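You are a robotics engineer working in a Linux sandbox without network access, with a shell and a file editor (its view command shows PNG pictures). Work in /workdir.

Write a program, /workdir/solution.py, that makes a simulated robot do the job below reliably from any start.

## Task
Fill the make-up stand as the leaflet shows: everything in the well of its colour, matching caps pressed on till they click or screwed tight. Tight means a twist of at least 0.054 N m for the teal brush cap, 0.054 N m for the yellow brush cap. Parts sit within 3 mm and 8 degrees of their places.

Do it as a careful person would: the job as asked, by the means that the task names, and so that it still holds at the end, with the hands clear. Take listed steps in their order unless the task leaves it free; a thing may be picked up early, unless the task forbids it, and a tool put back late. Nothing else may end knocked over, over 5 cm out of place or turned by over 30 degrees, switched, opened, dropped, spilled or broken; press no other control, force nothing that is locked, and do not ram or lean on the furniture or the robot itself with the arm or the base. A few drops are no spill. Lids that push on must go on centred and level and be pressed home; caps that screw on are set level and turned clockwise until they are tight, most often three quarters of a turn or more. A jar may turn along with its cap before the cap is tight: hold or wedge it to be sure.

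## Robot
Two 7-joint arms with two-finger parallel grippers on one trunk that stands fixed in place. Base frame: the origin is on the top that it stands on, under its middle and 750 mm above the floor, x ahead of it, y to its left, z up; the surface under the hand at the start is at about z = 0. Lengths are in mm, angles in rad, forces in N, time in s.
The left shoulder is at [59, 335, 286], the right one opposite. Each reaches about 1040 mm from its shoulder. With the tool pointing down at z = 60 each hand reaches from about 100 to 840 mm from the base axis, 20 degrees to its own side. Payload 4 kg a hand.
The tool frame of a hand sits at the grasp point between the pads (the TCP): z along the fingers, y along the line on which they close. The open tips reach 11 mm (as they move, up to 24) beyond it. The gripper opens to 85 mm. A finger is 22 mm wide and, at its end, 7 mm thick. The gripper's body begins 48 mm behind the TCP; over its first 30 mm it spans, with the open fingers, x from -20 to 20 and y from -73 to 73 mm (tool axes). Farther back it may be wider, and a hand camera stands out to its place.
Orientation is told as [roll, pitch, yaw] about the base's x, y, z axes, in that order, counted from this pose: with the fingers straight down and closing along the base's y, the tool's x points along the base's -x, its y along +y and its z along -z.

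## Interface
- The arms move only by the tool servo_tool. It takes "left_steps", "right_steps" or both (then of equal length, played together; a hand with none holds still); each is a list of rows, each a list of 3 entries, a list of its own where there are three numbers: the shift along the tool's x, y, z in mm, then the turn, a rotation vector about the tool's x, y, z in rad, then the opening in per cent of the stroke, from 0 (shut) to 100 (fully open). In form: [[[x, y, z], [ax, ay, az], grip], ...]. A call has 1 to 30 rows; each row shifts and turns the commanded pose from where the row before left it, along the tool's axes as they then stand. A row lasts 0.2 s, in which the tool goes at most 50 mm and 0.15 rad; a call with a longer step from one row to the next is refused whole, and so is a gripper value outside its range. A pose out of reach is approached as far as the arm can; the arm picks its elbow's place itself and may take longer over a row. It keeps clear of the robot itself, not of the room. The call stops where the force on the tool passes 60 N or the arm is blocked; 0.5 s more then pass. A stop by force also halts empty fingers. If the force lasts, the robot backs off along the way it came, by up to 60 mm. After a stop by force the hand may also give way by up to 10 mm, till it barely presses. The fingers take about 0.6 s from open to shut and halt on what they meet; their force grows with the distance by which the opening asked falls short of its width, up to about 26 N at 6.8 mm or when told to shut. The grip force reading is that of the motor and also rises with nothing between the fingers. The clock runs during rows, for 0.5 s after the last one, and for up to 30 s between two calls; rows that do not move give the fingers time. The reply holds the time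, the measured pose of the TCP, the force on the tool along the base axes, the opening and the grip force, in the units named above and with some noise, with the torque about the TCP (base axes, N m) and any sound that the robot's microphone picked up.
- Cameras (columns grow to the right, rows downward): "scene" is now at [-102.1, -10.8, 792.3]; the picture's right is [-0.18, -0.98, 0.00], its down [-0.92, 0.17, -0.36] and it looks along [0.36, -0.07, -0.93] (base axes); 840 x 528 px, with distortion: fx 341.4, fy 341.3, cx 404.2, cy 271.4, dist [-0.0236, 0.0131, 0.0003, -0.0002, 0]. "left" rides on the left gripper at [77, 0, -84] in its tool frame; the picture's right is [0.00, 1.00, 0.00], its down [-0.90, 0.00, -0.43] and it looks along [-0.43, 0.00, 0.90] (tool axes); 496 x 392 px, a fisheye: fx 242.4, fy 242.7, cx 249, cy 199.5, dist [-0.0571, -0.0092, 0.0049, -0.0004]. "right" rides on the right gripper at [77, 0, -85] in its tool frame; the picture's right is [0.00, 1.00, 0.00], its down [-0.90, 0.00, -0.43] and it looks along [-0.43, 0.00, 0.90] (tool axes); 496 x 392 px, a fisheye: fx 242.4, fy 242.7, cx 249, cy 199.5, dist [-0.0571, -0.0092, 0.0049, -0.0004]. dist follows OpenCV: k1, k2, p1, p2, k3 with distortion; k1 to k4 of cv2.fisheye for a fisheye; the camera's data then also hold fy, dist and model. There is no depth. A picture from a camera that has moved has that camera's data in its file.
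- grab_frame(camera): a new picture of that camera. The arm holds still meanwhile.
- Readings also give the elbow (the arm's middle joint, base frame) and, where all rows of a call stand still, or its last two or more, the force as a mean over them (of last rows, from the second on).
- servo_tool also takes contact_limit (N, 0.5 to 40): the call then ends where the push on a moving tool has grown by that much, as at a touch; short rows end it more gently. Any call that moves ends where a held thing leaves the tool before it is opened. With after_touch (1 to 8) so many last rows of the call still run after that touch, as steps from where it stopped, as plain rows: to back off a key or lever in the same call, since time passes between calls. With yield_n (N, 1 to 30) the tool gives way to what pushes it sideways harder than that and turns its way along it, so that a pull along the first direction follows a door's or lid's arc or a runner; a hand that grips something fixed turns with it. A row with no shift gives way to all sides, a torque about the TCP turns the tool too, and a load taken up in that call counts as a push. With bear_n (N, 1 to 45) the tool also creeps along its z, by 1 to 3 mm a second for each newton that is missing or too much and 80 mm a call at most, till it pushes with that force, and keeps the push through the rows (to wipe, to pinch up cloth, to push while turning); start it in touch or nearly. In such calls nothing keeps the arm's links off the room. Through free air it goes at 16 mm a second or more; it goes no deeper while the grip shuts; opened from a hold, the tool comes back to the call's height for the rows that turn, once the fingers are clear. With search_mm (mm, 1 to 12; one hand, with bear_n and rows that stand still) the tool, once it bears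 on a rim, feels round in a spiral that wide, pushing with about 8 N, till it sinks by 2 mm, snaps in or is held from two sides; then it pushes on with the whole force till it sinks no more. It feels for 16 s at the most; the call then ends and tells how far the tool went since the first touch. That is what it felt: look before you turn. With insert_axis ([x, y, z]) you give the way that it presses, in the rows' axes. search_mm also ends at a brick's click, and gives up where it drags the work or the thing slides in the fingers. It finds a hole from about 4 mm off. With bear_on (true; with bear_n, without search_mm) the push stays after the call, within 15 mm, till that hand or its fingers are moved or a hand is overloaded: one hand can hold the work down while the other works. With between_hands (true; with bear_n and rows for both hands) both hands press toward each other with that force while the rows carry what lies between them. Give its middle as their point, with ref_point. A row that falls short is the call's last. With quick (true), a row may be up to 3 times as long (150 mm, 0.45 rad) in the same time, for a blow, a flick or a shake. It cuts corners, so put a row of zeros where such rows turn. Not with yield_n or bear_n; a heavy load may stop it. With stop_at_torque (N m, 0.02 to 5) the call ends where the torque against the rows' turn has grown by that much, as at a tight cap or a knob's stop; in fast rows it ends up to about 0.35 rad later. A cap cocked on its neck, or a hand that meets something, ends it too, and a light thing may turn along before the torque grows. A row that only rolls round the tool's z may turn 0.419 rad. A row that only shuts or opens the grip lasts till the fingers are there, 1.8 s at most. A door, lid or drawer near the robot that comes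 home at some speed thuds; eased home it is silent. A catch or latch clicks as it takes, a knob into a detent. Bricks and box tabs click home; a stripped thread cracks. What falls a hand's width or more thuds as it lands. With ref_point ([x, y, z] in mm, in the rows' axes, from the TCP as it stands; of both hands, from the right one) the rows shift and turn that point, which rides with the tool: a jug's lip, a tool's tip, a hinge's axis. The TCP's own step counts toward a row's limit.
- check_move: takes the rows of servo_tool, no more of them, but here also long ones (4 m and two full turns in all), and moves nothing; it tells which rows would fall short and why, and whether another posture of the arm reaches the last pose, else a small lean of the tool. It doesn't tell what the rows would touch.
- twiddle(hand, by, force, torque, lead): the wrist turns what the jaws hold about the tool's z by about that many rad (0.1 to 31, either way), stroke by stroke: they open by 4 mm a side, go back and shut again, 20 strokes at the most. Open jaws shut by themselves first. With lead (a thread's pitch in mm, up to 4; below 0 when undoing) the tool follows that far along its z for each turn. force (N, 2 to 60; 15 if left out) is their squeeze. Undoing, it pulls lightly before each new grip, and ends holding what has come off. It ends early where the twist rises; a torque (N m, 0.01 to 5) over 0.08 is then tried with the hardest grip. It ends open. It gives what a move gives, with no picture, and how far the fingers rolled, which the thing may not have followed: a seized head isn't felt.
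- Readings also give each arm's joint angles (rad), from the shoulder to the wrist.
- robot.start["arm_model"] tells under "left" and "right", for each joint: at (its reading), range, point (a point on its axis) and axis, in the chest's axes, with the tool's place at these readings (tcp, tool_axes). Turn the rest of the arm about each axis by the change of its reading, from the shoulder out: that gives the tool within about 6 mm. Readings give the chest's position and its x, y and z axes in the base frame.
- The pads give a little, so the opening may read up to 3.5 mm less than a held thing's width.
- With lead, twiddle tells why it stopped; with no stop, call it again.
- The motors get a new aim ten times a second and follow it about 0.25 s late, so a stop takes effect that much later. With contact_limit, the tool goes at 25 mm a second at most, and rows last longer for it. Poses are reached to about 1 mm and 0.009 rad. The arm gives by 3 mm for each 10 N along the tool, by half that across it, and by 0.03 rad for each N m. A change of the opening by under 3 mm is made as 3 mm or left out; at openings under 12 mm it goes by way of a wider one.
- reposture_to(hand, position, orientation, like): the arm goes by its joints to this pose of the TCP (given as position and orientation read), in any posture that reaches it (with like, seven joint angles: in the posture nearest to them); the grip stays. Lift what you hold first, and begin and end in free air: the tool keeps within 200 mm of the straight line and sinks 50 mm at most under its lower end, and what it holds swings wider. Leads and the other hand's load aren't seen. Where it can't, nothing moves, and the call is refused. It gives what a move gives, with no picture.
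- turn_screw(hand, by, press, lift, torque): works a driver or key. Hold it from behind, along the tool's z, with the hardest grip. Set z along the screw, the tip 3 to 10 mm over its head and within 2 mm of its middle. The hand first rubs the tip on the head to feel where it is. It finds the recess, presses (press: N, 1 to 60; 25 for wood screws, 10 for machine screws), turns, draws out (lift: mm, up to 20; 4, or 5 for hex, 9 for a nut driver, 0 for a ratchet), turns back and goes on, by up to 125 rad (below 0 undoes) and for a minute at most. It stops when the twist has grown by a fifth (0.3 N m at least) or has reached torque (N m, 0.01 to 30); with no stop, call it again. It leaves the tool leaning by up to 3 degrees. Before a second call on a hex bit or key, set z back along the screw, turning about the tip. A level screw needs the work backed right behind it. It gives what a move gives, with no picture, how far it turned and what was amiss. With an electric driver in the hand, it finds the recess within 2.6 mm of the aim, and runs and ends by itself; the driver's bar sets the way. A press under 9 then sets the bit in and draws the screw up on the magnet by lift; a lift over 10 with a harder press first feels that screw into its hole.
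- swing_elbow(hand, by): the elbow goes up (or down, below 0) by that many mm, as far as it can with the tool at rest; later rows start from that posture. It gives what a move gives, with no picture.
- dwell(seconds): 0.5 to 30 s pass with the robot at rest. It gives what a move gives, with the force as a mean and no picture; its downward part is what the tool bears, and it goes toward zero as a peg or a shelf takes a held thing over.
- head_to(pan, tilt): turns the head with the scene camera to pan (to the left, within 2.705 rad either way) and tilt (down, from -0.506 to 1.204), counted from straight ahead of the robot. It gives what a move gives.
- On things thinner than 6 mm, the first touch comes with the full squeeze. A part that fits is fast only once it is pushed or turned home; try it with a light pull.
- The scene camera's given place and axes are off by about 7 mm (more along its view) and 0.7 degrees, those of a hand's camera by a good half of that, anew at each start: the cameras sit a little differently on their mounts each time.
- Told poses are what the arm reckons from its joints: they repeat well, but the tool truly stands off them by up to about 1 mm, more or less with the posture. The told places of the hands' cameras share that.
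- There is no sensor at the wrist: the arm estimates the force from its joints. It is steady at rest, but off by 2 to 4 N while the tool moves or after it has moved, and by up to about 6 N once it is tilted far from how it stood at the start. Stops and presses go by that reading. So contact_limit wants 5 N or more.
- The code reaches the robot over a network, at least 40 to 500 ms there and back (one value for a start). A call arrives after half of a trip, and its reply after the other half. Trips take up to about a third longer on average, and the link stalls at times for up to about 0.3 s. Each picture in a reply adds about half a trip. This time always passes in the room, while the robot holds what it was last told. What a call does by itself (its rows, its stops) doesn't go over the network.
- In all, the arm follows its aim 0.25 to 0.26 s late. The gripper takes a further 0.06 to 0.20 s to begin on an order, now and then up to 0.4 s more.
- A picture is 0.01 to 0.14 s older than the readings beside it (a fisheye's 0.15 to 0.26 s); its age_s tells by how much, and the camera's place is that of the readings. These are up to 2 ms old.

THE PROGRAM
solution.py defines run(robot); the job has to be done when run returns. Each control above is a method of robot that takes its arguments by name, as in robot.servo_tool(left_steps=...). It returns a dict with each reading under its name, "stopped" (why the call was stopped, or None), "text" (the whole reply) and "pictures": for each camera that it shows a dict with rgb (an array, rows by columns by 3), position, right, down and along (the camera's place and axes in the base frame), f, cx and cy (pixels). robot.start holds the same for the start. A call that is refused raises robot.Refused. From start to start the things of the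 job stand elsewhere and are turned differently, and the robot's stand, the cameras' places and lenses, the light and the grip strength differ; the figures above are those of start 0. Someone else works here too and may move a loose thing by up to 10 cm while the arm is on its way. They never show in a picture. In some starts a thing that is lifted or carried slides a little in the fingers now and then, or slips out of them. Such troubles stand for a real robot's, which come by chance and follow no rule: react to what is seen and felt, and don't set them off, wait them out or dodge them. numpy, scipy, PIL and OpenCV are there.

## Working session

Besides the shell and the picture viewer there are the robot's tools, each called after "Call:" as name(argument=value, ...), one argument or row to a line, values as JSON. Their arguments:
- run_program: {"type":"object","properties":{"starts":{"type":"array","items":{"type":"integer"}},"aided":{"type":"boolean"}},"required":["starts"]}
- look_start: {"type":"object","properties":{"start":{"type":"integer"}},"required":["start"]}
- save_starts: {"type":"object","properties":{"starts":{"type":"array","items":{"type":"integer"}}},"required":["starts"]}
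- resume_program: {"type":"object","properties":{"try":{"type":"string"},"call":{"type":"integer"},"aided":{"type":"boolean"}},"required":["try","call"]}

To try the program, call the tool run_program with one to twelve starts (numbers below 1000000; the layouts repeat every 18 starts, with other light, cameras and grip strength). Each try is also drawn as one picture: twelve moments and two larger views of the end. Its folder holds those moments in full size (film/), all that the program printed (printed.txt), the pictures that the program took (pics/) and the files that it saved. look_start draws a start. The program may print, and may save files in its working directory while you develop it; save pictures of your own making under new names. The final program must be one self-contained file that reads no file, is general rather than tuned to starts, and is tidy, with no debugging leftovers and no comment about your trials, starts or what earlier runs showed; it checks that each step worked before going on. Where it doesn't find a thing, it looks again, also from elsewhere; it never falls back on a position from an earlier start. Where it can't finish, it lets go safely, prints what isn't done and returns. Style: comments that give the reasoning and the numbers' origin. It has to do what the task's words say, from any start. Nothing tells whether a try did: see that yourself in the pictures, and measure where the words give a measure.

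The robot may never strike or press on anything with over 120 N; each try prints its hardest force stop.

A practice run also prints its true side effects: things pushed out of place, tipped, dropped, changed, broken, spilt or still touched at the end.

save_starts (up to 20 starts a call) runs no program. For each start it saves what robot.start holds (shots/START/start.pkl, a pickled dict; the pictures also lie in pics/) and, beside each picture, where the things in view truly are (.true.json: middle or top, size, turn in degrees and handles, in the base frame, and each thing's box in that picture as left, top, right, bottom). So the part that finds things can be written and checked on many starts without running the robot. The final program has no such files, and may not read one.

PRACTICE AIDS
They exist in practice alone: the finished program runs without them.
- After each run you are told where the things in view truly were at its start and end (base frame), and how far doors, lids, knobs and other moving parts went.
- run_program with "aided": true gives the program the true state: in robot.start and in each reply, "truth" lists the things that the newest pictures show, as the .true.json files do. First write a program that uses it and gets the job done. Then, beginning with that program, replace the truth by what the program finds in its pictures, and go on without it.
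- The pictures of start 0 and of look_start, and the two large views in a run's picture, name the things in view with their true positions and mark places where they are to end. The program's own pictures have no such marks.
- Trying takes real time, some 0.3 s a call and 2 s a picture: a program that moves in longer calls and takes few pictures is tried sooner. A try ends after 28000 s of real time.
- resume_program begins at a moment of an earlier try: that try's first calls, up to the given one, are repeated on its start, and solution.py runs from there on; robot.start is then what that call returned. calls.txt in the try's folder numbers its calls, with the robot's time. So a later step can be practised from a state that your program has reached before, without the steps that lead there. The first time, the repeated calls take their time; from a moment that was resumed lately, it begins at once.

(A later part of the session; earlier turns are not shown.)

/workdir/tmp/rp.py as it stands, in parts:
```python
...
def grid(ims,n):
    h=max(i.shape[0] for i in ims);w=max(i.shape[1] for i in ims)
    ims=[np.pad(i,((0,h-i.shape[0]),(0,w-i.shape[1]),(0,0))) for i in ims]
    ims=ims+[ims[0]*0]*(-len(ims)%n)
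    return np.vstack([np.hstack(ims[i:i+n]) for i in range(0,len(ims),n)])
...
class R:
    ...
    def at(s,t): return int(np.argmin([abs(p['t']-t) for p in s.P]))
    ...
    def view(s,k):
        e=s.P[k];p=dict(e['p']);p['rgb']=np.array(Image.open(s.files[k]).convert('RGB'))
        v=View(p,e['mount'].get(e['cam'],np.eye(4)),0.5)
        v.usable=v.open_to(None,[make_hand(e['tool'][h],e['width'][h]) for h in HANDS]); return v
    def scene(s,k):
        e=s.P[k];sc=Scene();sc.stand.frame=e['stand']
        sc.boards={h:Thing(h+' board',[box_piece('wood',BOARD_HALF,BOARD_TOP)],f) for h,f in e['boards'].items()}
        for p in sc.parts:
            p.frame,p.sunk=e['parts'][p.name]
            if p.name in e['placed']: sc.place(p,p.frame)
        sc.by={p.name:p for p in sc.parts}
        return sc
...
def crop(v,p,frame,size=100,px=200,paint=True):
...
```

```bash
cd /workdir/tmp; cat > w10.py <<'EOF'
from rp import *
ims=[]
for run,ts in (('020_start4',(1681.7,1751,1755.3)),('020_start7',(903.9,979.1)),('020_start9',(1022.9,)),('020_start6',(1130.1,))):
    r=R(run)
    for t in ts:
        k=r.at(t);e=r.P[k];sc=r.scene(k);p=sc.by[e['part']]
        ims.append(crop(r.view(k),p,e['tool'][e['cam']]@e['held'],80,300))
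cv2.imwrite('o.png',grid(ims,4))
EOF
python3 w10.py; sed -n 1,175p ../src/c_view.py
```

```text
from b_things import *
# ---------------------------------------------------------------------------------------------
# Pictures
# ---------------------------------------------------------------------------------------------

# Hue (degrees) and saturation, each with its spread, as measured in white-balanced pictures.
PAINTS = {
    "teal": (176, 18, 0.58, 0.17), "blue": (222, 5, 0.77, 0.12), "purple": (278, 12, 0.62, 0.13),
    "pink": (339, 7, 0.46, 0.10), "red": (1, 4.5, 0.78, 0.17), "orange": (23, 3, 0.88, 0.11),
    "yellow": (47.5, 3, 0.81, 0.13), "gold": (35, 3.5, 0.82, 0.09), "hair": (20, 3, 0.40, 0.09),
    "wood": (34, 3, 0.43, 0.11), "grey": (0, 1e4, 0.0, 0.10),
}


def ramp(value, low, high):
    return np.clip((value - low) / (high - low), 0, 1)


def sample(image, pixels, outside=0.0):
    """Bilinear look-up at pixels of any shape."""
    flat = np.asarray(pixels, np.float32).reshape(-1, 2)
    rows = np.resize(flat, (len(flat) // 1024 + 1, 1024, 2))
    found = cv2.remap(image, rows, None, cv2.INTER_LINEAR, borderValue=outside)
    return found.reshape((-1,) + image.shape[2:])[:len(flat)].reshape(np.shape(pixels)[:-1] + image.shape[2:])


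class View:
    """A picture with its camera. `doubt` is how far (mm) things may be from where it shows them."""

    def __init__(self, picture, mount, doubt):
        self.lens, self.doubt = picture, doubt
        self.told = pose(axes_from(picture["along"], picture["down"]), picture["position"])
        self.frame = self.told @ mount
        rgb = picture["rgb"].astype(np.float32)
        smooth = cv2.GaussianBlur(rgb, (0, 0), 0.8)
        # The table, the stand and the wall are grey or white and fill most of any picture.
        bright = smooth.max(2)
        white = np.median(smooth[(smooth.min(2) >= 0.7 * bright) & (bright >= np.median(bright))], 0)
        self.rgb = rgb / white
        self.hsv = cv2.cvtColor(smooth / white, cv2.COLOR_RGB2HSV)
        self.usable = np.ones(bright.shape, np.uint8)
        if picture["model"] == "fisheye":       # black outside a circle as wide as the picture
            rows, columns = np.indices(bright.shape)
            self.usable[np.hypot(columns - picture["cx"], rows - picture["cy"]) > 0.485 * bright.shape[1]] = 0
        self.paints = self.classify()

    def classify(self):
        """For each paint, how likely each pixel shows it. Dark pixels tell little, being noisy."""
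        hue, saturation, value = cv2.split(self.hsv)
        chroma, noise = value * saturation, 0.02
        logs = []
        for mean_hue, hue_spread, mean_saturation, saturation_spread in PAINTS.values():
            off = np.radians((hue - mean_hue + 180) % 360 - 180)
            logs.append(-0.5 * ((chroma * off) ** 2 / (noise ** 2 + (chroma * (hue_spread / 57.3)) ** 2)
                                + (chroma - value * mean_saturation) ** 2
                                / (noise ** 2 + (value * saturation_spread) ** 2)))
        odds = np.exp(logs - np.max(logs, 0))
        odds[-2:] *= 2                          # most of a picture is board or table
        odds[:-2] *= ramp(chroma, 0.04, 0.09)
        paints = dict(zip(PAINTS, odds / (odds.sum(0) + 1e-3)))
        paints["gold"] = paints["gold"] + paints["yellow"]      # its highlights
        paints["orange"] = paints["orange"] + paints["hair"] * ramp(saturation, 0.44, 0.54)     # paled by glare
        for colour, mirroring_wood in (("purple", "pink"), ("pink", "red"), ("red", "red"), ("orange", "red")):
            paints[colour + " metal"] = np.minimum(paints[colour] + paints[mirroring_wood], 1)
        paints["black"] = ramp(-value, -0.42, -0.25) * ramp(-chroma, -0.22, -0.14)
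        paints["white"] = paints["grey"] * ramp(value, 0.3, 0.5)
        closed = cv2.morphologyEx(value, cv2.MORPH_CLOSE, np.ones((21, 21), np.uint8))
        paints["hole"] = ramp(1 - value / (closed + 0.02), 0.2, 0.5)
        darkest = value * (1 - saturation)
        paints["ink"] = ramp(1 - darkest / (cv2.dilate(darkest, np.ones((15, 15), np.uint8)) + 0.05), 0.1, 0.6)
        paints["dark"] = ramp(-value, -0.6, -0.4) * ramp(-chroma, -0.16, -0.1)
        return paints

    def project(self, points):
        x, y, z = np.moveaxis((np.asarray(points, float) - self.frame[:3, 3]) @ self.frame[:3, :3], -1, 0)
        k = self.lens["dist"]
        if self.lens["model"] == "fisheye":
            radius = np.hypot(x, y) + 1e-9
            angle = np.minimum(np.arctan2(radius, z), 1.6)
            square = angle ** 2
            scale = angle * (1 + square * (k[0] + square * (k[1] + square * (k[2] + square * k[3])))) / radius
            x, y = x * scale, y * scale
        else:
            x, y = x / np.maximum(z, 1), y / np.maximum(z, 1)
            square = x * x + y * y
            scale = 1 + square * (k[0] + square * (k[1] + square * k[4])) + 2 * (k[2] * y + k[3] * x)
            x, y = x * scale + k[3] * square, y * scale + k[2] * square
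        return np.stack([self.lens["f"] * x + self.lens["cx"], self.lens["fy"] * y + self.lens["cy"]], -1)

    def scale(self, point):
        """Pixels to the mm at this point."""
        return self.lens["f"] / norm(point - self.frame[:3, 3])

    def shows(self, points):
        return sample(self.usable, self.project(points)) > 0

    def rim(self, points):
        """Points about 2 px apart round the outline of a convex piece, and its direction there."""
        rays = points - self.frame[:3, 3]
        local = rays @ axes_from(unit(rays).mean(0), self.frame[:3, 1])
        plane = self.lens["f"] * local[:, :2] / np.maximum(local[:, 2:], 1)
        hull = cv2.convexHull(plane.astype(np.float32), returnPoints=False)[:, 0]
        hull = np.append(hull, hull[0])
        way = np.append(0, np.cumsum(norm(np.diff(plane[hull], axis=0)) + 1e-9))
        count = int(np.clip(way[-1] / 2, 12, 160))
        side, share = np.divmod(np.interp((np.arange(count) + 0.5) * way[-1] / count, way, np.arange(len(way))), 1)
        start, end = points[hull[side.astype(int)]], points[hull[side.astype(int) + 1]]
        return start + share[:, None] * (end - start), unit(end - start)

    def fill(self, image, rim, value):
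        cv2.fillPoly(image, [np.rint(self.project(rim) * 16).astype(np.int32)], value, shift=4)

    def rims(self, thing, frame):
        """(paint, outline, direction) of a thing's pieces, the farthest first. They are stacked along z."""
        eye = apply(inverse(frame), self.frame[:3, 3])[2]
        result = []
        for paint, points in sorted(thing.pieces, key=lambda piece: min(eye - piece[1][:, 2].min(),
                                                                        piece[1][:, 2].max() - eye)):
            if thing.sunk is not None:
                if points[:, 2].max() <= thing.sunk:
                    continue
                points = np.maximum(points, (-np.inf, -np.inf, thing.sunk))
            result.append((paint, *self.rim(apply(frame, points))))
        return result

    def open_to(self, point, others):
        """The usable pixels, less those of the others that are nearer than this point."""
        hidden = np.zeros_like(self.usable)
        for other in others:
            if point is None or self.scale(other.middle()) > self.scale(point):
                for _, rim, _ in self.rims(other, other.frame):
                    self.fill(hidden, rim, 1)
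        return self.usable & (1 - cv2.dilate(hidden, np.ones((3, 3), np.uint8)))

    def match(self, thing, frame, mask):
        """Areas (mm2) of a thing at this pose: of its own colour, of its other paints and of a strip round it.

        Each is given twice: what has that paint in the picture (the strip: the own colour), and all that is in sight.
        """
        rims = self.rims(thing, frame)
        labels = np.zeros_like(mask)
        for number, (_, rim, _) in enumerate(rims, 1):
            self.fill(labels, rim, number)
        x, y, w, h = cv2.boundingRect(labels)
        box = np.s_[max(y - 4, 0):y + h + 4, max(x - 4, 0):x + w + 4]
        inner, outer = (cv2.dilate(labels[box], np.ones((n, n), np.uint8)) > 0 for n in (3, 9))
        areas = np.zeros((3, 2))
        strip = self.paints[thing.colour][box][outer & ~inner & (mask[box] > 0)]
        areas[2] = strip.sum(), strip.size
        labels = labels[box] * mask[box]
        for number, (paint, _, _) in enumerate(rims, 1):
            seen = self.paints[paint][box][labels == number]
            right = seen.sum() * (0.3 if paint == "white" else 1)       # the table is white too
            areas[int(paint != thing.colour)] += right, seen.size
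        return areas / self.scale(thing.middle(frame)) ** 2

    def outline(self, thing, frame, mask):
        """For each piece, what is in sight of its outline: (paint, points, pixels, outward normals)."""
        covered = 1 - mask
        for paint, rim, direction in reversed(self.rims(thing, frame)):
            pixels = self.project(rim)
            normal = unit(self.project(rim + 0.1 * direction) - pixels)[:, ::-1] * (1, -1)
            free = sample(covered, pixels[:, None] + normal[:, None] * [[-2], [0], [1]], 1).max(1) == 0
            self.fill(covered, rim, 1)
            if free.any():
                yield paint, rim[free], pixels[free], normal[free]

    def sharpness(self, paint, pixels, normals):
        """How clear an edge (0 to 1) runs through each pixel, square to its normal, with this paint on its inside."""
        image = cv2.GaussianBlur(np.sqrt(self.rgb + 0.05), (0, 0), 0.7)
        inner = cv2.erode(self.usable, np.ones((3, 3), np.uint8))[..., None]
        dx, dy = (sample(inner * cv2.Sobel(image, -1, *order, scale=1 / 8), pixels) for order in ((1, 0), (0, 1)))
        x, y = normals[:, :1], normals[:, 1:]
        step = np.maximum(norm(dx * x + dy * y) - norm(dx * y - dy * x), 0)
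        inside, outside = (sample(self.paints[paint], pixels + side * normals) for side in (-2.5, 2.5))
```

View /workdir/tmp/o.png

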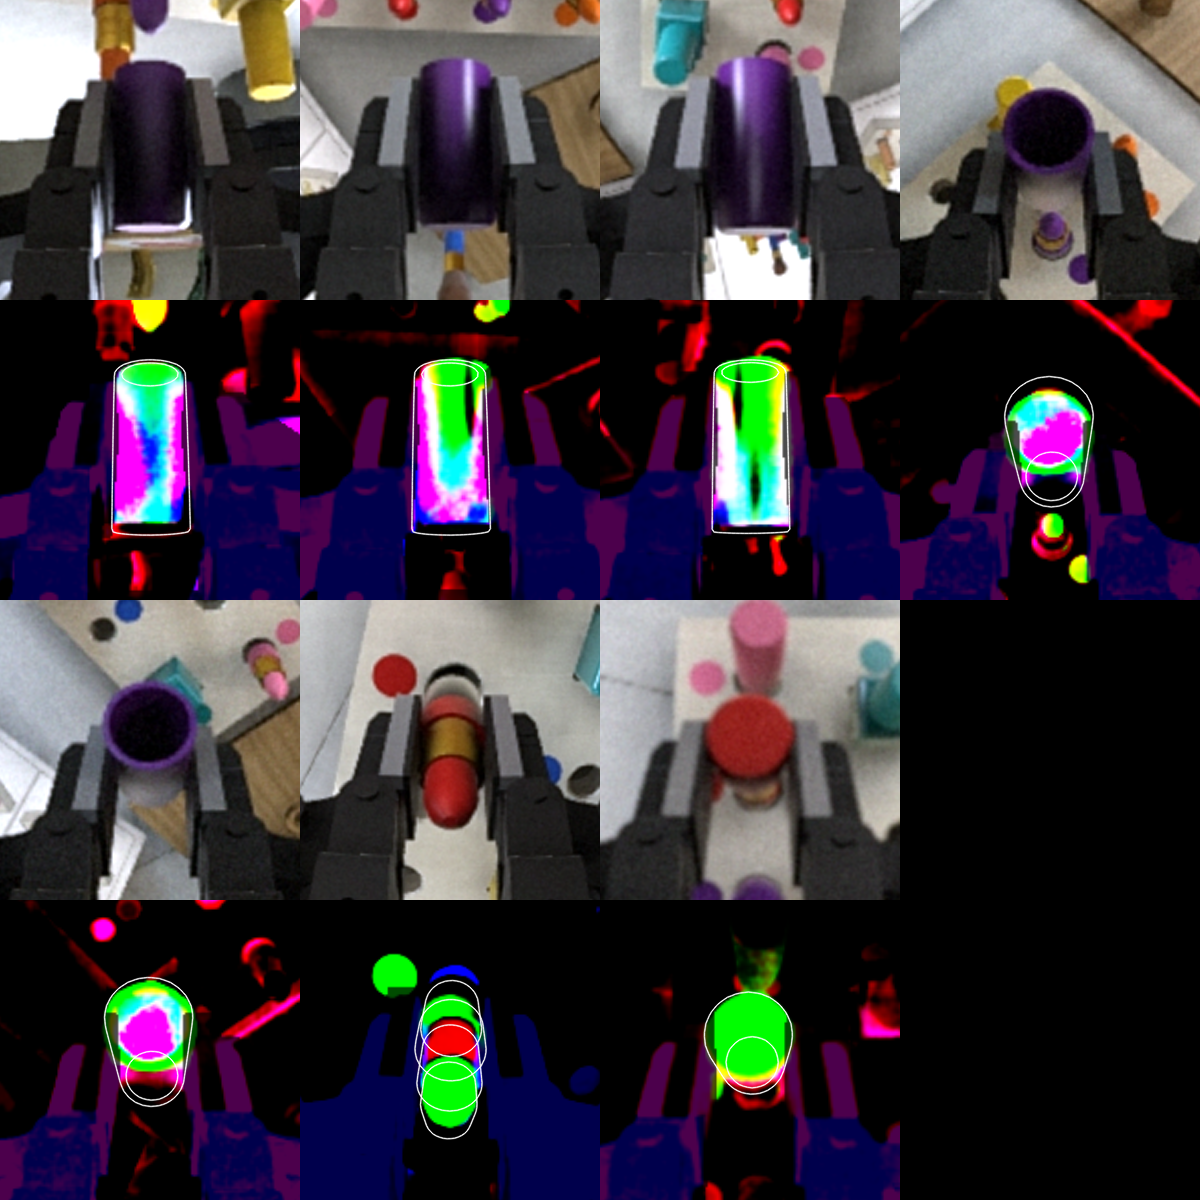

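```bash
cd /workdir; grep -n "purple lipstick cap" runs/020_start7/log.txt | cut -c1-190 | head -30; echo; sed -n 683,765p runs/020_start4/log.txt | grep -v " pic " | cut -c1-170
```

```text
47:   78.2 FOUND purple lipstick cap [ 328.3 -137.3    9.9] z[-0.07, -1.0, 0.0] err [ 0.3 -1.3 -0.1] tilt 90/90
396:  813.2 PLAN 0.5s purple lipstick cap [ 328.3 -137.3    9.9] z[-0.07, -1.0, 0.0] right (55, 0) 0.1 32.0 -> None
401:  826.0 refit purple lipstick cap [-1.5  1.9  0. ] 0.1deg err [-1.2  0.6 -0.1] tilt 90/90
404:  832.3 refit purple lipstick cap [ 0.4 -0.   0. ] 0.6deg err [-0.8  0.6 -0.1] tilt 90/90
405:  832.3 ends purple lipstick cap 0.03 0.27
408:  836.7 LOSE purple lipstick cap
419:  865.9 inhand purple lipstick cap true [-1.1 -0.6 -1.6]
424:  869.6 inhand purple lipstick cap true [-0.5 -0.4 -0.8]
425:  869.6 PRINT purple lipstick cap: the purple lipstick may have been moved
434:  884.7 inhand purple lipstick cap true [-0.4  0.5 -0.6]
437:  888.5 inhand purple lipstick cap true [ 0.  -0.1 -1.2]
440:  892.3 inhand purple lipstick cap true [-1.4  0.1 -0.9]
443:  896.0 inhand purple lipstick cap true [-0.7  0.2 -1.5]
447:  903.9 inhand purple lipstick cap SLID [-3.6  0.   1.8] 0deg true [-0.7  0.1 -2.9]
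452:  907.6 inhand purple lipstick cap SLID [-3.6  0.   1.8] 0deg true [-1.   0.1 -2.5]
457:  911.9 inhand purple lipstick cap SLID [-3.6  0.   1.8] 0deg true [-1.4  0.4 -2.7]
460:  914.4 PECK purple lipstick cap seat [253.7  -7.1  79.6]
486:  959.6 PRINT purple lipstick cap: the purple lipstick cap doesn't go in
493:  971.4 inhand purple lipstick cap SLID [-3.1  0.   1.6] 0deg true [-0.5  0.5 -1.9]
496:  975.3 inhand purple lipstick cap SLID [-3.6  0.   1.8] 0deg true [-0.8 -0.2 -2.5]
499:  979.1 inhand purple lipstick cap SLID [-5.8  0.   3. ] 0deg true [-1.9 -0.5 -2.9]
502:  982.9 inhand purple lipstick cap SLID [-4.5  0.   2.3] 0deg true [-0.6  0.9 -3.1]
507:  995.6 inhand purple lipstick cap SLID [-3.6  0.   1.8] 0deg true [-0.5 -0.1 -1.9]
512: 1008.2 PLAN 0.2s purple lipstick cap [ 375. -120.   10.] z[0.5, -0.87, 0.0] right (45, 0) 0.1 32.0 -> None
516: 1011.8 refit purple lipstick cap [ 3.1 -4.3  0. ] 0.0deg err [-0.9 -0.3 -0. ] tilt 90/90
519: 1018.4 refit purple lipstick cap [0.2 0.2 0. ] 0.2deg err [-0.7 -0.1 -0. ] tilt 90/90
520: 1018.4 PRINT lipstick cap: the purple lipstick cap points the other way
522: 1021.4 PLAN 3.0s purple lipstick cap [ 378.3 -124.1   10. ] z[-0.5, 0.86, -0.0] right (90, 0) 0.1 32.0 -> [ 375. -120.   10.] z[0.5, -0.87, 0.0]
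527: 1037.8 refit purple lipstick cap [ 0.4 -0.8  0. ] 0.5deg err [-0.2 -0.8 -0. ] tilt 90/90
530: 1043.8 refit purple lipstick cap [0.1 0.1 0. ] 0.3deg err [-0.1 -0.8 -0. ] tilt 90/90

 1659.6 #478 r approach.lower.feel 28 [ 319.1 -350.2   47.5] F [ 0.9 -1.6  0.9] w 32.0
 1659.6 refit purple lipstick cap [0.6 0.9 0. ] 0.3deg err [-1.9  1.   0. ] tilt 90/90
 1659.6 ends purple lipstick cap 1.07 1.51
 1663.3 #480 r approach.lower.feel 11 [ 319.6 -381.8   24.4] F [1.3 0.6 0.2] w 32.0
 1664.9 #481 r g.take.grip 2 [ 319.7 -381.7   24.4] F [1.3 0.6 0.4] w 19.6
 1664.9 LOSE purple lipstick cap
 1668.0 #482 r deliver.withdraw.move 11 [ 320.  -381.2  169.8] F [ 0.7 -2.4  0.1] w 19.6
 1672.3 #483 r carry.travel.reposture.reposture 0 [ 373.8 -150.9  351.2] F [ 0.9  0.6 -0.5] w 19.6 q [-1.   0.3 -2.   1.9 -2.5 -1.2  1. ] miss 0.06
 1675.8 #484 r carry.travel.reposture.reposture 0 [282.7  33.6 177.8] F [ 1.1 -0.7 -0.8] w 19.6 q [ 0.   1.2 -1.5  1.5 -2.5 -1.4  1.4] miss 0.01
 1677.5 #485 r carry.travel.move 4 [282.6  33.5 177.7] F [ 0.8 -1.  -0.7] w 19.6 q [ 0.   1.2 -1.5  1.5 -2.5 -1.4  1.4]
 1677.5 inhand purple lipstick cap true [1.2 0.1 1. ]
 1677.5 stand moved [1.  2.1] err [-0.9  2.5  0.1] tilt 0/0
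 1677.5 refit purple lipstick [0.3 0.1 0. ] 0.0deg err [-1.   2.1  0. ] tilt 0/0
 1681.7 #487 r insert.lower.feel 13 [284.2  34.8 129.5] F [-0.3 -0.6 -0.3] w 19.6
 1681.7 inhand purple lipstick cap SLID [-3.3  0.   6.2] 0deg true [0.6 0.5 1.2]
 1681.7 refit purple lipstick [ 0. -0.  0.] 0.0deg err [-1.2  1.8  0. ] tilt 0/0
 1685.5 #489 r deliver.insert.feel 15 [289.4  33.7 100. ] F [ 2.  -0.1 -0.4] w 19.6 stopped in row 11 (right hand): TOUCH
 1687.7 #490 r deliver.insert.move 7 [289.7  33.3 132. ] F [ 1.7 -1.5 -1. ] w 19.6
 1687.7 inhand purple lipstick cap SLID [-3.5  0.   6.6] 0deg true [ 1.2 -0.1  1.4]
 1687.7 refit purple lipstick [-0.2  0.   0. ] 0.0deg err [-0.3  1.8 -0. ] tilt 0/0
 1691.3 #492 r deliver.insert.feel 14 [290.5  33.7 100. ] F [2.3 0.9 2.4] w 19.6 stopped in row 9 (right hand): TOUCH
 1691.3 PECK purple lipstick cap seat [290.   33.5  82.6]
 1693.2 #493 r peck.try_at.move 5 [289.2  33.6 102.8] F [1.9 0.6 0.2] w 19.6
 1694.7 #494 r peck.try_at.feel 12 [288.1  33.5  99.4] F [1.3 0.9 1.3] w 19.6 stopped in row 4 (right hand): TOUCH
 1696.6 #495 r peck.try_at.move 5 [292.2  33.3 103.1] F [ 1.9 -0.2 -0.6] w 19.6
 1698.1 #496 r peck.try_at.feel 12 [292.4  33.4 100.8] F [1.4 0.5 0.6] w 19.6 stopped in row 4 (right hand): TOUCH
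 1700.0 #497 r peck.try_at.move 5 [290.3  31.9 103.8] F [ 1.5  0.5 -1.3] w 19.6
 1701.6 #498 r peck.try_at.feel 12 [288.9  32.5 100.1] F [-0.1  0.6 -0.6] w 19.6 stopped in row 4 (right hand): TOUCH
 1703.4 #499 r peck.try_at.move 5 [291.1  33.4 102.9] F [-0.9  0.6 -1.3] w 19.6
 1705.0 #500 r peck.try_at.feel 12 [291.2  34.  100.3] F [-0.7  0.8 -0.3] w 19.6 stopped in row 4 (right hand): TOUCH
 1706.8 #501 r peck.try_at.move 5 [287.9  34.1 102.7] F [ 0.3  0.7 -1.1] w 19.6
 1708.7 #502 r peck.try_at.feel 12 [286.9  34.3  99.2] F [-0.3 -0.2 -0.4] w 19.6 stopped in row 4 (right hand): TOUCH
 1710.7 #503 r peck.try_at.move 6 [292.9  32.2 102.2] F [-1.   1.  -0.1] w 19.6
 1712.3 #504 r peck.try_at.feel 12 [292.1  32.6 100.8] F [0.  1.4 1.2] w 19.6 stopped in row 3 (right hand): TOUCH
 1714.1 #505 r peck.try_at.move 5 [290.2  32.6 103.5] F [ 0.7  1.7 -1.6] w 19.6
 1715.7 #506 r peck.try_at.feel 12 [289.   33.1 100. ] F [1.1 0.8 2.2] w 19.6 stopped in row 4 (right hand): TOUCH
 1717.6 #507 r peck.try_at.move 5 [292.3  34.  102.5] F [2.1 1.2 0.4] w 19.6
 1719.1 #508 r peck.try_at.feel 12 [291.6  34.4 100.5] F [1.4 2.3 0.8] w 19.6 stopped in row 3 (right hand): TOUCH
 1720.9 #509 r peck.try_at.move 5 [289.9  34.1 103.1] F [ 2.9  1.7 -0.3] w 19.6
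 1722.5 #510 r peck.try_at.feel 12 [288.9  34.2  99.9] F [2.  1.6 1. ] w 19.6 stopped in row 4 (right hand): TOUCH
 1724.4 #511 r peck.try_at.move 5 [291.4  32.  102.3] F [ 1.1  0.4 -1.3] w 19.6
 1726.0 #512 r peck.try_at.feel 12 [290.7  32.1 100.2] F [1.2 0.8 1. ] w 19.6 stopped in row 4 (right hand): TOUCH
 1728.0 #513 r peck.try_at.move 6 [287.4  34.1 103. ] F [1.4 0.3 0.2] w 19.6
 1729.7 #514 r peck.try_at.feel 12 [286.7  34.3  99.2] F [1.6 0.4 1.8] w 19.6 stopped in row 4 (right hand): TOUCH
 1731.8 #515 r peck.try_at.move 6 [294.1  32.9 102.2] F [ 1.1  1.  -0.2] w 19.6
 1733.2 #516 r peck.try_at.feel 12 [293.5  32.2 100.8] F [1.9 1.4 0.3] w 19.6 stopped in row 3 (right hand): TOUCH
 1735.5 #517 r deliver.insert.move 7 [294.2  31.9 132.2] F [ 1.2 -0.4 -2.7] w 19.6
 1735.5 PRINT purple lipstick cap: the purple lipstick cap doesn't go in
 1736.7 #518 r do_step.advance.deliver 2 [294.1  31.8 132.1] F [ 1.2 -0.5 -2.6] w 19.6
 1738.7 #519 r deliver.withdraw.move 6 [283.4  33.4 178.3] F [ 1.5 -0.3 -2.6] w 19.6
 1742.3 #520 r look_round.travel.move 13 [280.2   7.4 219.7] F [-0.1 -0.2 -0.8] w 19.6 q [ 0.2  1.  -1.8  1.8 -2.1 -1.6  2.1]
 1742.3 inhand purple lipstick cap true [0.5 0.7 1.5]
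 1746.6 #522 r review.look_round.move 14 [279.8   7.3 219.8] F [ 3.  -0.9 -0.9] w 19.6
 1746.6 inhand purple lipstick cap true [ 0.8 -0.3  1.6]
 1751.0 #524 r review.look_round.move 14 [280.    7.8 220.2] F [ 1.1  0.4 -1.4] w 19.6
 1751.0 inhand purple lipstick cap SLID [-1.1  0.   3.8] 4deg true [ 0.3 -0.8  1. ]
 1755.3 #526 r review.look_round.move 14 [280.1   7.3 219.8] F [ 0.6  0.6 -0.7] w 19.6
 1755.3 inhand purple lipstick cap SLID [-0.4  0.   5.5] 0deg true [-0.  -0.1  1.6]
 1761.9 #528 r carry.travel.reposture.reposture 0 [533.7  40.5 377.7] F [ 1.9 -2.2 -2.1] w 19.6 q [ 0.6  0.4 -0.7  1.8 -1.6 -1.1 -1.2] miss 0.02
 1766.7 #529 r carry.travel.reposture.reposture 0 [439.9 231.2 591.3] F [-0.7 -1.7 -1.2] w 19.6 q [ 0.6  0.4 -0.7  1.9 -0.4 -1.  -0.7] miss 0.01
 1771.5 #530 r carry.travel.reposture.reposture 0 [448.6 142.1 427.9] F [ 1.1 -1.8 -2.7] w 19.6 q [ 0.1  0.5 -0.6  2.1  1.  -1.  -0.5] miss 0.01
 1776.5 #531 r carry.travel.reposture.reposture 0 [ 286.8 -132.7  174.1] F [ 2.1 -1.2 -0.2] w 19.6 q [-0.5  0.6 -0.4  2.3  2.3 -1.  -0.2] miss 0.04
 1778.2 #532 r carry.travel.move 4 [ 286.9 -132.5  174.3] F [ 2.  -1.3 -0.2] w 19.6 q [-0.5  0.6 -0.4  2.3  2.3 -1.  -0.2]
 1778.2 inhand purple lipstick cap SLID [-1.9  0.   6.7] 0deg true [ 0.1 -0.4  0.7]
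 1785.8 #534 r deliver.lay_down.feel 30 [ 284.3 -131.7   33.8] F [1.3 0.6 0.4] w 19.6
 1787.3 #535 r deliver.lay_down.feel 3 [ 283.9 -131.6   26.1] F [0.7 0.4 0.6] w 19.6 stopped in row 3 (right hand): TOUCH
 1788.8 #536 r lay_down.release.grip 2 [ 284.1 -131.3   27.1] F [1.2 1.5 3. ] w 31.6
 1792.2 #537 r release.withdraw.move 13 [ 295.3 -164.   170.2] F [ 1.3  0.5 -2.8] w 32.0
 1792.2 PLAN 0.3s purple lipstick cap [ 285. -120.   10.] z[0.5, -0.87, 0.0] right (35, 1) 0.6 32.0 -> None
 1794.4 #538 r approach.travel.move 5 [ 315.  -172.4  169. ] F [-0.5  0.  -0.9] w 31.6 q [-0.4  0.6 -0.3  2.   2.5 -1.2 -0.5]
 1794.4 refit purple lipstick cap [2.9 1.8 0. ] 1.2deg err [-1.1  2.8 -0. ] tilt 90/90
 1801.6 #540 r approach.lower.feel 28 [ 319.3 -169.1   47.2] F [ 1.4  1.3 -0.8] w 31.6
```

```bash
cd /workdir; sed -n 175,302p src/c_view.py; sed -n 120,221p src/d_find.py
```

```text
        inside, outside = (sample(self.paints[paint], pixels + side * normals) for side in (-2.5, 2.5))
        return step / (step + 0.04) * (1 + inside - outside) / 2

    def edges(self, thing, frame, mask, reach):
        """Outline points (in the thing's frame), the edges found within `reach` px of them, and normals."""
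        steps = np.arange(-reach - 2, reach + 2.1, 0.5)
        found = [(np.zeros((0, 3)), np.zeros((0, 2)), np.zeros((0, 2)))]
        for paint, rim, pixels, normal in self.outline(thing, frame, mask):
            if paint in ("plain", "hole"):
                continue
            along = normal[:, ::-1] * (-1, 1)
            lines = pixels[:, None] + normal[:, None] * steps[:, None]
            rgb = np.mean([sample(self.rgb, lines + s * along[:, None]) for s in (-1, 0, 1)], 0)
            if paint not in ("black", "white"):         # shadows change the brightness, so go by the colour
                rgb -= 0.75 * rgb.mean(2, keepdims=True)
            inside = sample(self.paints[paint], lines)
            change = norm(rgb[:, 2:] - rgb[:, :-2])
            worth = change[:, 3:-3] * np.maximum(inside[:, :-8] - inside[:, 8:], 0)
            best = np.argmax(worth * np.exp(-0.5 * (steps[4:-4] / reach) ** 2), 1)
            rows, near = np.arange(len(best))[:, None], best[:, None] + np.arange(7)
            weight = np.maximum(change[rows, near] - 0.5 * change[rows, near].max(1, keepdims=True), 1e-9)
            offset = (weight * steps[near + 1]).sum(1) / weight.sum(1)
            good = worth[rows[:, 0], best] > 0.02
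            found.append((apply(inverse(frame), rim[good]), (pixels + normal * offset[:, None])[good], normal[good]))
        return [np.vstack(column) for column in zip(*found)]


def nudged(frame, step, about):
    """The pose shifted by step[:3] and turned by step[3:] about a point."""
    spin = turn(step[3:6])
    return pose(spin @ frame[:3, :3], about + step[:3] + spin @ (frame[:3, 3] - about))


def fit(thing, frame, views, masks, prior, reaches=(6, 4, 2.5, 2)):
    """Move a thing until its outlines lie on the edges in the views.

    prior(frame) tells how far a pose is from what else is known, in standard deviations. Each view
    may be shifted by its doubt, and blur may swell its outlines by a fraction of a pixel.
    """
    probes = np.diag([0.01] * 3 + [1e-4] * 3)
    for reach in reaches:
        matches = [(view, *view.edges(thing, frame, mask, reach)) for view, mask in zip(views, masks)]
        matches = [m for m in matches if len(m[1]) >= 8]
        if not matches:
            break
        about = thing.middle(frame)

        def misfit(trial):
            return np.concatenate([((view.project(apply(trial, points)) - edge) * normal).sum(1)
                                   for view, points, edge, normal in matches] + [prior(trial)])

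        error = misfit(frame)
        slopes = np.zeros((len(error), 6 + 3 * len(matches)))
        for i, probe in enumerate(probes):
            slopes[:, i] = (misfit(nudged(frame, probe, about)) - error) / probe[i]
        count, leeway = 0, [10.0] * 3 + [0.3] * 3
        for i, (view, _, _, normal) in enumerate(matches):
            slopes[count:count + len(normal), 6 + 3 * i:9 + 3 * i] = np.column_stack([normal, np.ones(len(normal))])
            leeway += [view.doubt * view.scale(about)] * 2 + [0.6]
            count += len(normal)
        step, weight = np.zeros(len(leeway)), np.ones(len(error))
        for tolerance in (reach, reach / 2, reach / 4, reach / 4):      # stray edges lose their say
            weight[:count] = 2.0 / (1 + ((error + slopes @ step)[:count] / tolerance) ** 2)
            weighted = slopes.T * weight
            step = -np.linalg.solve(weighted @ slopes + np.diag(np.power(leeway, -2.0)), weighted @ error)
        frame = nudged(frame, step, about)
    return frame


def no_prior(_):
    return np.zeros(0)


def find_stand(view):
    """The stand's rough pose from its coloured dots, or None. Parts in it may hide some of them."""
    cell = 2.0
    grid = np.stack(np.meshgrid(np.arange(-40, 640, cell), np.arange(-440, 440, cell), STAND_TOP, indexing="ij"), -1)
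    pixels = view.project(grid[:, :, 0])
    spread = np.hypot(*np.mgrid[-7:8, -7:8]) * cell
    disc, ring = (k / k.sum() for k in (spread < DOT_RADIUS - 1, abs(spread - DOT_RADIUS - 4) < 1.5))
    around = cv2.filter2D(sample(view.paints["white"], pixels), -1, ring)
    dots = {colour: cv2.dilate(cv2.filter2D(sample(view.paints[colour], pixels), -1, disc) * around, np.ones((3, 3)))
            for colour in WELLS}
    edge = int(100 / cell)
    rows, columns = np.array(around.shape) - 2 * edge
    best, frame = 1.8, None                     # better than two whole dots could be by chance
    for yaw in np.radians(np.arange(0, 360, 2)):
        total = 0
        for colour, (_, _, dot) in WELLS.items():
            i, j = np.rint(turn(yaw * EZ)[:2, :2] @ dot / cell).astype(int) + edge
            total = total + dots[colour][i:i + rows, j:j + columns]
        _, score, _, (j, i) = cv2.minMaxLoc(cv2.blur(total, (3, 3)))
        if score > best:
            best, frame = score, flat_pose(*grid[i + edge, j + edge, 0, :2], 0, yaw)
    return frame


def solve_mount(views, stand):
    """How a hand camera sits off its told place, from views of the stand; and the worst misfit (mm).

    Turning the hand moves the stand's seeming place round a circle as wide as the camera's error.
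    The arm's own error, which differs a little from view to view, is solved along with it.
    """
    edges = []
    for view in views:
        view.frame = view.told
        frame = find_stand(view)
        if frame is None:
            return np.eye(4), np.inf
        frame = fit(stand, frame, [view], [view.usable], no_prior)
        edges.append(view.edges(stand, frame, view.usable, 2))

    def misfit(x):
        mount, place = pose(turn(x[3:6] / 1000), x[:3]), flat_pose(x[6], x[7], 0, x[8])
        errors = [x[:3] / 4, x[3:6] / 5]        # the mount is within some mm and mrad of the told one
        for view, (points, edge, normal), slip in zip(views, edges, x[9:].reshape(-1, 6)):
            view.frame = view.told @ mount @ pose(turn(slip[3:] * 0.001), slip[:3] * 0.25)
            error = ((view.project(apply(place, points)) - edge) * normal).sum(1)
            errors += [(error - error.mean()) / 0.4, slip]
        return np.concatenate(errors)

    start = np.zeros(9 + 6 * len(views))
    start[6:9] = *frame[:2, 3], yaw_of(frame)
    x = least_squares(misfit, start).x
    mount = pose(turn(x[3:6] / 1000), x[:3])
    for view in views:
        view.frame = view.told @ mount
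    return mount, 0.25 * abs(x[9:]).max()

def match(part, frame, views, masks):
    """How well a pose fits. Wrong paint inside the outline counts little, as the glossy parts mirror the room."""
    (own, own_area), (rest, rest_area), (beyond, _) = np.mean(
        [view.match(part, frame, mask) for view, mask in zip(views, masks)], 0)
    share = (own - beyond) / max(own_area, 50)
    gain = own + np.clip(2 * share, 0, 1) * rest - 0.4 * (own_area - own + rest_area - rest) - beyond
    return Match(gain, share, (own + rest) / max(own_area + rest_area, 1), own_area + rest_area, frame)


def end_sign(part, frame, view, mask):
    """How much a view shows the mark of a part's end where this pose puts it: a brush, a neck or a dark mouth."""
    if part.kind == "brush cap":
        tips = apply(frame, [(x, y, -17) for x in (-6, -3, 0, 3, 6) for y in (-6, -3, 0, 3, 6)])
        return likeness([view], [mask], part.colour, tips).max()
    if part.kind == "nail polish":
        return match(part, frame, [view], [mask]).gain / 150        # mm2, the neck's area
    eye = unit(apply(inverse(frame), view.frame[:3, 3]))
    clarity = ramp(-eye[2] * view.scale(frame[:3, 3]), 0.25, 0.5)       # from the pixels to the mm across the end
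    if part.kind != "lipstick cap" or not clarity:
        return 0.0
    inside = apply(frame, round_piece("", (0, 1.5), (0, 3), (0, 4.5), (0, 6))[1])
    side = round_piece("", *((z, part.radius) for z in range(6, 40, 8)))[1]
    inside, side = (sample(view.rgb.max(2), view.project(points))[sample(mask, view.project(points)) > 0] for points in
                    (inside[inside[:, 2] > frame[2, 3] - 2], apply(frame, side[unit(side[:, :2]) @ unit(eye[:2]) > 0.5])))
    if len(inside) < 30 or len(side) < 5:
        return 0.0
    # A mouth is darker beside the cap's side, and less even, than a closed end: this is under 0.16 or over 0.24.
    low, quarter, high = np.percentile(inside, (15, 25, 85)) + 0.005
    return clarity * np.clip(np.log(0.19 / (quarter / (np.median(side) + 0.005) * low / high)), -1, 1)


def end_evidence(part, frame, views, masks):
    """Above 0 where the views show that a part points as in this pose, below 0 where it points the other way."""
    return np.mean([end_sign(part, frame, view, mask) - end_sign(part, part.reversed(frame), view, mask)
                    for view, mask in zip(views, masks)])


def search_part(part, views, others, floor_at, where):
    """The best Match of a part in a region of the table, or None."""
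    twins = [other for other in others if other.colour == part.colour]
    clear = [view.open_to(None, twins) for view in views]
    seeds = np.zeros(TABLE.shape[:2], np.uint8)
    floor = TABLE[where] + floor_at(TABLE[where])[:, None] * EZ
    for height in (part.radius, part.core[2], 0.55 * part.high[2], 0.85 * part.high[2]):
        seeds[where] |= likeness(views, clear, part.colour, floor + height * EZ) > 0.33
    count, labels = cv2.connectedComponents(seeds)

    # Points just inside the part's thick pieces must show their paints from every side.
    probes = [(paint, points.mean(0) + 0.8 * (points[::7] - points.mean(0)))
              for paint, points in part.pieces if paint not in ("white", "hole") and points[:, 0].max() > 5]
    lying = [part.lying(0, 0, 0, yaw) for yaw in np.radians(np.arange(0, 360, 15))]
    standing = [part.standing(0, 0, 0, yaw) for yaw in np.radians(np.arange(0, 90 if part.square else 1, 15))]
    guesses = []
    for label in range(1, count):
        places = floor[labels[where] == label]
        if len(places) < 6:
            continue
        scores = np.array([np.mean(np.hstack([likeness(views, clear, paint, places[:, None] + apply(base, points))
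                                              for paint, points in probes]), 1) for base in lying + standing])
        best = scores.max(1)
        first = np.argmax(best[:24])
        for group in [(first + k + np.arange(-2, 3)) % 24 for k in (0, 6, 12, 18)] + [np.arange(24, len(best))]:
            k = group[np.argmax(best[group])]
            guesses.append((best[k], shifted((lying + standing)[k], np.median(places[scores[k] > best[k] - 0.01], 0))))
    guesses.sort(key=lambda guess: -guess[0])

    found = []
    for score, frame in guesses[:10]:
        if score > max(0.25, guesses[0][0] - 0.4):
            masks = [mask & view.open_to(part.middle(frame), others) for view, mask in zip(views, clear)]
            found.append((settle_fit(part, frame, views, masks, floor_at), masks))
    if not found:
        return None
    best, masks = max(found, key=lambda item: item[0].gain)
    if end_evidence(part, best.frame, views, masks) < (0 if part.kind == "lipstick cap" else -0.1):
        best = settle_fit(part, part.reversed(best.frame), views, masks, floor_at)
    return best if best.share > LEAST_SHARE[part.kind] else None


def seen_apart(part, a, b, views):
    """By how many pixels at most the ends of a part's thick pieces differ between two poses."""
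    ends = [(0, 0, 0), (0, 0, part.high[2])]
    return max(norm(view.project(apply(a, ends)) - view.project(apply(b, ends))).max() * view.shows(part.middle(a))
               for view in views)


def settle_fit(part, frame, views, masks, floor_at):
    """Fit a part as resting flat; as leaning on something only where the views clearly say so."""
    free = fit(part, frame, views, masks, resting_prior(part, frame), (6, 4))
    free = fit(part, free, views, masks, no_prior, (4, 3, 2))
    core = apply(free, part.core)
    floor = floor_at(core + [5 * heading(angle) for angle in range(6)]).max()
    if abs(free[2, 2]) > 0.7:
        flat = part.standing(*core[:2], floor, yaw_of(free))
    else:
        flat = part.lying(*core[:2], floor, np.arctan2(free[1, 2], free[0, 2]))
    flat = fit(part, flat, views, masks, resting_prior(part, flat), (3, 2))
    as_flat, as_free = match(part, flat, views, masks), match(part, free, views, masks)
    leaning = (as_free.gain > as_flat.gain and seen_apart(part, flat, free, views) > 1.5
               and abs(free[2, 2]) < np.cos(np.radians(10)))
    return as_free if leaning else as_flat
```

```bash
cd /workdir/tmp; cat > w11.py <<'EOF'
from rp import *
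ims=[]
for run,t,n in (('020_start7',826,'purple lipstick cap'),('020_start7',832.3,'purple lipstick cap'),('020_start7',869.6,'purple lipstick'),('020_start9',1544.5,'purple lipstick'),('020_start9',120,'teal nail polish'),('020_start9',416,'teal nail polish')):
    r=R(run);k=r.at(t);e=r.P[k];sc=r.scene(k);p=sc.by[n]
    ims.append(crop(r.view(k),p,p.frame,90,230))
cv2.imwrite('o.png',grid(ims,6))
EOF
python3 w11.py; grep -n "teal nail polish" ../runs/020_start9/log.txt | cut -c1-170 | head -30; cat k1.txt | cut -c1-170
```

```text
37:   85.0 FOUND teal nail polish [379.7 314.3  32.8] z[-0.0, -0.0, 1.0] err [ 0.7 -0.7 -0.2] tilt 0/0
50:   85.0 PLAN 1.0s teal nail polish [379.7 314.3  32.8] z[-0.0, -0.0, 1.0] left (12, 0) 0.3 40.0 -> None
53:  114.3 refit teal nail polish [-0.5  0.4  0. ] 0.1deg err [ 0.2 -0.3 -0.2] tilt 0/0
56:  120.1 refit teal nail polish [0.1 0.1 0. ] 0.3deg err [ 0.4 -0.2 -0.2] tilt 0/0
57:  120.1 PRINT nail polish: the teal nail polish points the other way
141:  320.6 PLAN 2.7s teal nail polish [379.4 314.8  20.8] z[0.0, 0.0, -1.0] left (140, 0) 0.6 40.0 -> [213.  384.8  14. ] z[0.5, -0.87, 0.0]
144:  328.5 refit teal nail polish [-0.5 -0.7  0. ] 0.2deg err [ -0.1  -0.9 -12.2] tilt 180/0
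147:  334.5 refit teal nail polish [0.2 0.5 0. ] 0.2deg err [  0.1  -0.4 -12.2] tilt 180/0
150:  340.6 LOSE teal nail polish
154:  358.2 inhand teal nail polish true [-7.6 -0.2 -9.4]
159:  372.8 PLAN 25.2s teal nail polish [156. 120.  14.] z[1.0, -0.0, 0.0] left (55, 0) 0.1 33.0 -> [ 210. -120.   25.] z[0.0, 0.0, 1.0]
165:  408.7 refit teal nail polish [-0.5  0.5  0. ] 0.9deg err [12.5 -0.5  0. ] tilt 90/90
168:  415.7 refit teal nail polish [-0.1  0.4  0. ] 0.1deg err [12.4 -0.1  0. ] tilt 90/90
169:  415.7 PRINT nail polish: the teal nail polish points the other way
171:  419.4 PLAN 0.2s teal nail polish [143.4 121.1  14. ] z[-1.0, 0.02, -0.0] left (35, 1) 0.4 40.0 -> None
177:  431.0 refit teal nail polish [-1.   0.8  0. ] 0.3deg err [-0.7  0.9  0. ] tilt 90/90
180:  438.4 refit teal nail polish [ 0.6 -0.6  0. ] 0.4deg err [-0.1  0.3  0. ] tilt 90/90
181:  438.4 ends teal nail polish 1.81 1.24
184:  444.5 LOSE teal nail polish
190:  459.4 inhand teal nail polish true [0.4 0.  0.2]
194:  466.4 inhand teal nail polish true [ 0.3 -0.3  0.4]
199:  474.8 refit teal nail polish [ 1.  -0.1  0. ] 0.2deg err [0.9 0.1 0. ] tilt 0/0
240:  581.9 refit teal nail polish [-0.5 -0.2  0. ] 1.0deg err [0.2 0.8 0. ] tilt 0/0
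244:  587.2 refit teal nail polish [ 0.4 -0.4  0. ] 0.6deg err [0.  0.7 0. ] tilt 0/0
249:  593.8 refit teal nail polish [-0.1  0.2  0. ] 0.5deg err [0.1 0.9 0. ] tilt 0/0
== 0 ok t=998 cpu=48 route=5 calls=238 pics=111 plan=33 moves=19 swings=22 hitch=4
== 1 ok t=855 cpu=37 route=4 calls=215 pics=106 plan=24 moves=18 swings=9 hitch=3
== 2 ok t=1035 cpu=48 route=4 calls=261 pics=118 plan=33 moves=21 swings=12 hitch=5
== 3 FAIL ['pu-l', 'pu-lc'] t=1044 cpu=92 route=4 calls=244 pics=130 swings=21 plan=75 moves=25 hitch=10
    62 PRINT nail polish: the left arm can't make way
   627 DROP purple lipstick [326.3 344.6   9.5] [-0.6 -0.8  0. ]
   679 PRINT lipstick: no hand gets at the purple lipstick
   806 MOVED red lipstick cap [ 289.  -498.9   10. ] [ 0.8 -0.6  0. ]
== 4 FAIL ['re-l', 're-lc'] t=1211 cpu=108 route=8 calls=284 pics=145 plan=85 moves=28 swings=35 hitch=11
   573 DROP red lipstick [157.2 328.1   9.5] [-1.  -0.3  0. ]
   609 DROP red lipstick [249.8 419.3   9.5] [ 0. -1.  0.]
   688 MOVED orange lipstick [ 282.2 -281.4   17.5] [0.6 0.8 0. ]
   839 PRINT lipstick: no hand gets at the red lipstick
== 5 FAIL ['ye-np', 'ye-bc'] t=877 cpu=68 route=5 calls=227 swings=20 pics=127 plan=53 moves=22 hitch=12
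    87 DROP yellow nail polish [336.1 353.4  22. ] [-0. -1.  0.]
   161 DROP yellow nail polish [320.  148.7  14. ] [0.4 0.9 0. ]
   228 PRINT nail polish: no hand gets at the yellow nail polish
   717 DROP orange lipstick cap [ 255.5 -201.3   18. ] [ 0.6 -0.8  0. ]
== 6 ok t=1052 cpu=66 route=17 calls=251 pics=120 plan=38 moves=30 swings=15 hitch=13
   682 PRINT lipstick: the left arm has no free way to [201. 439. 173.]
   682 PRINT lipstick: the left arm has no free way to [209. 430. 174.]
== 7 ok t=908 cpu=38 route=5 swings=24 calls=196 pics=93 plan=25 moves=15
== 8 ok t=760 cpu=24 route=3 calls=188 pics=93 swings=8 plan=15 moves=15
```

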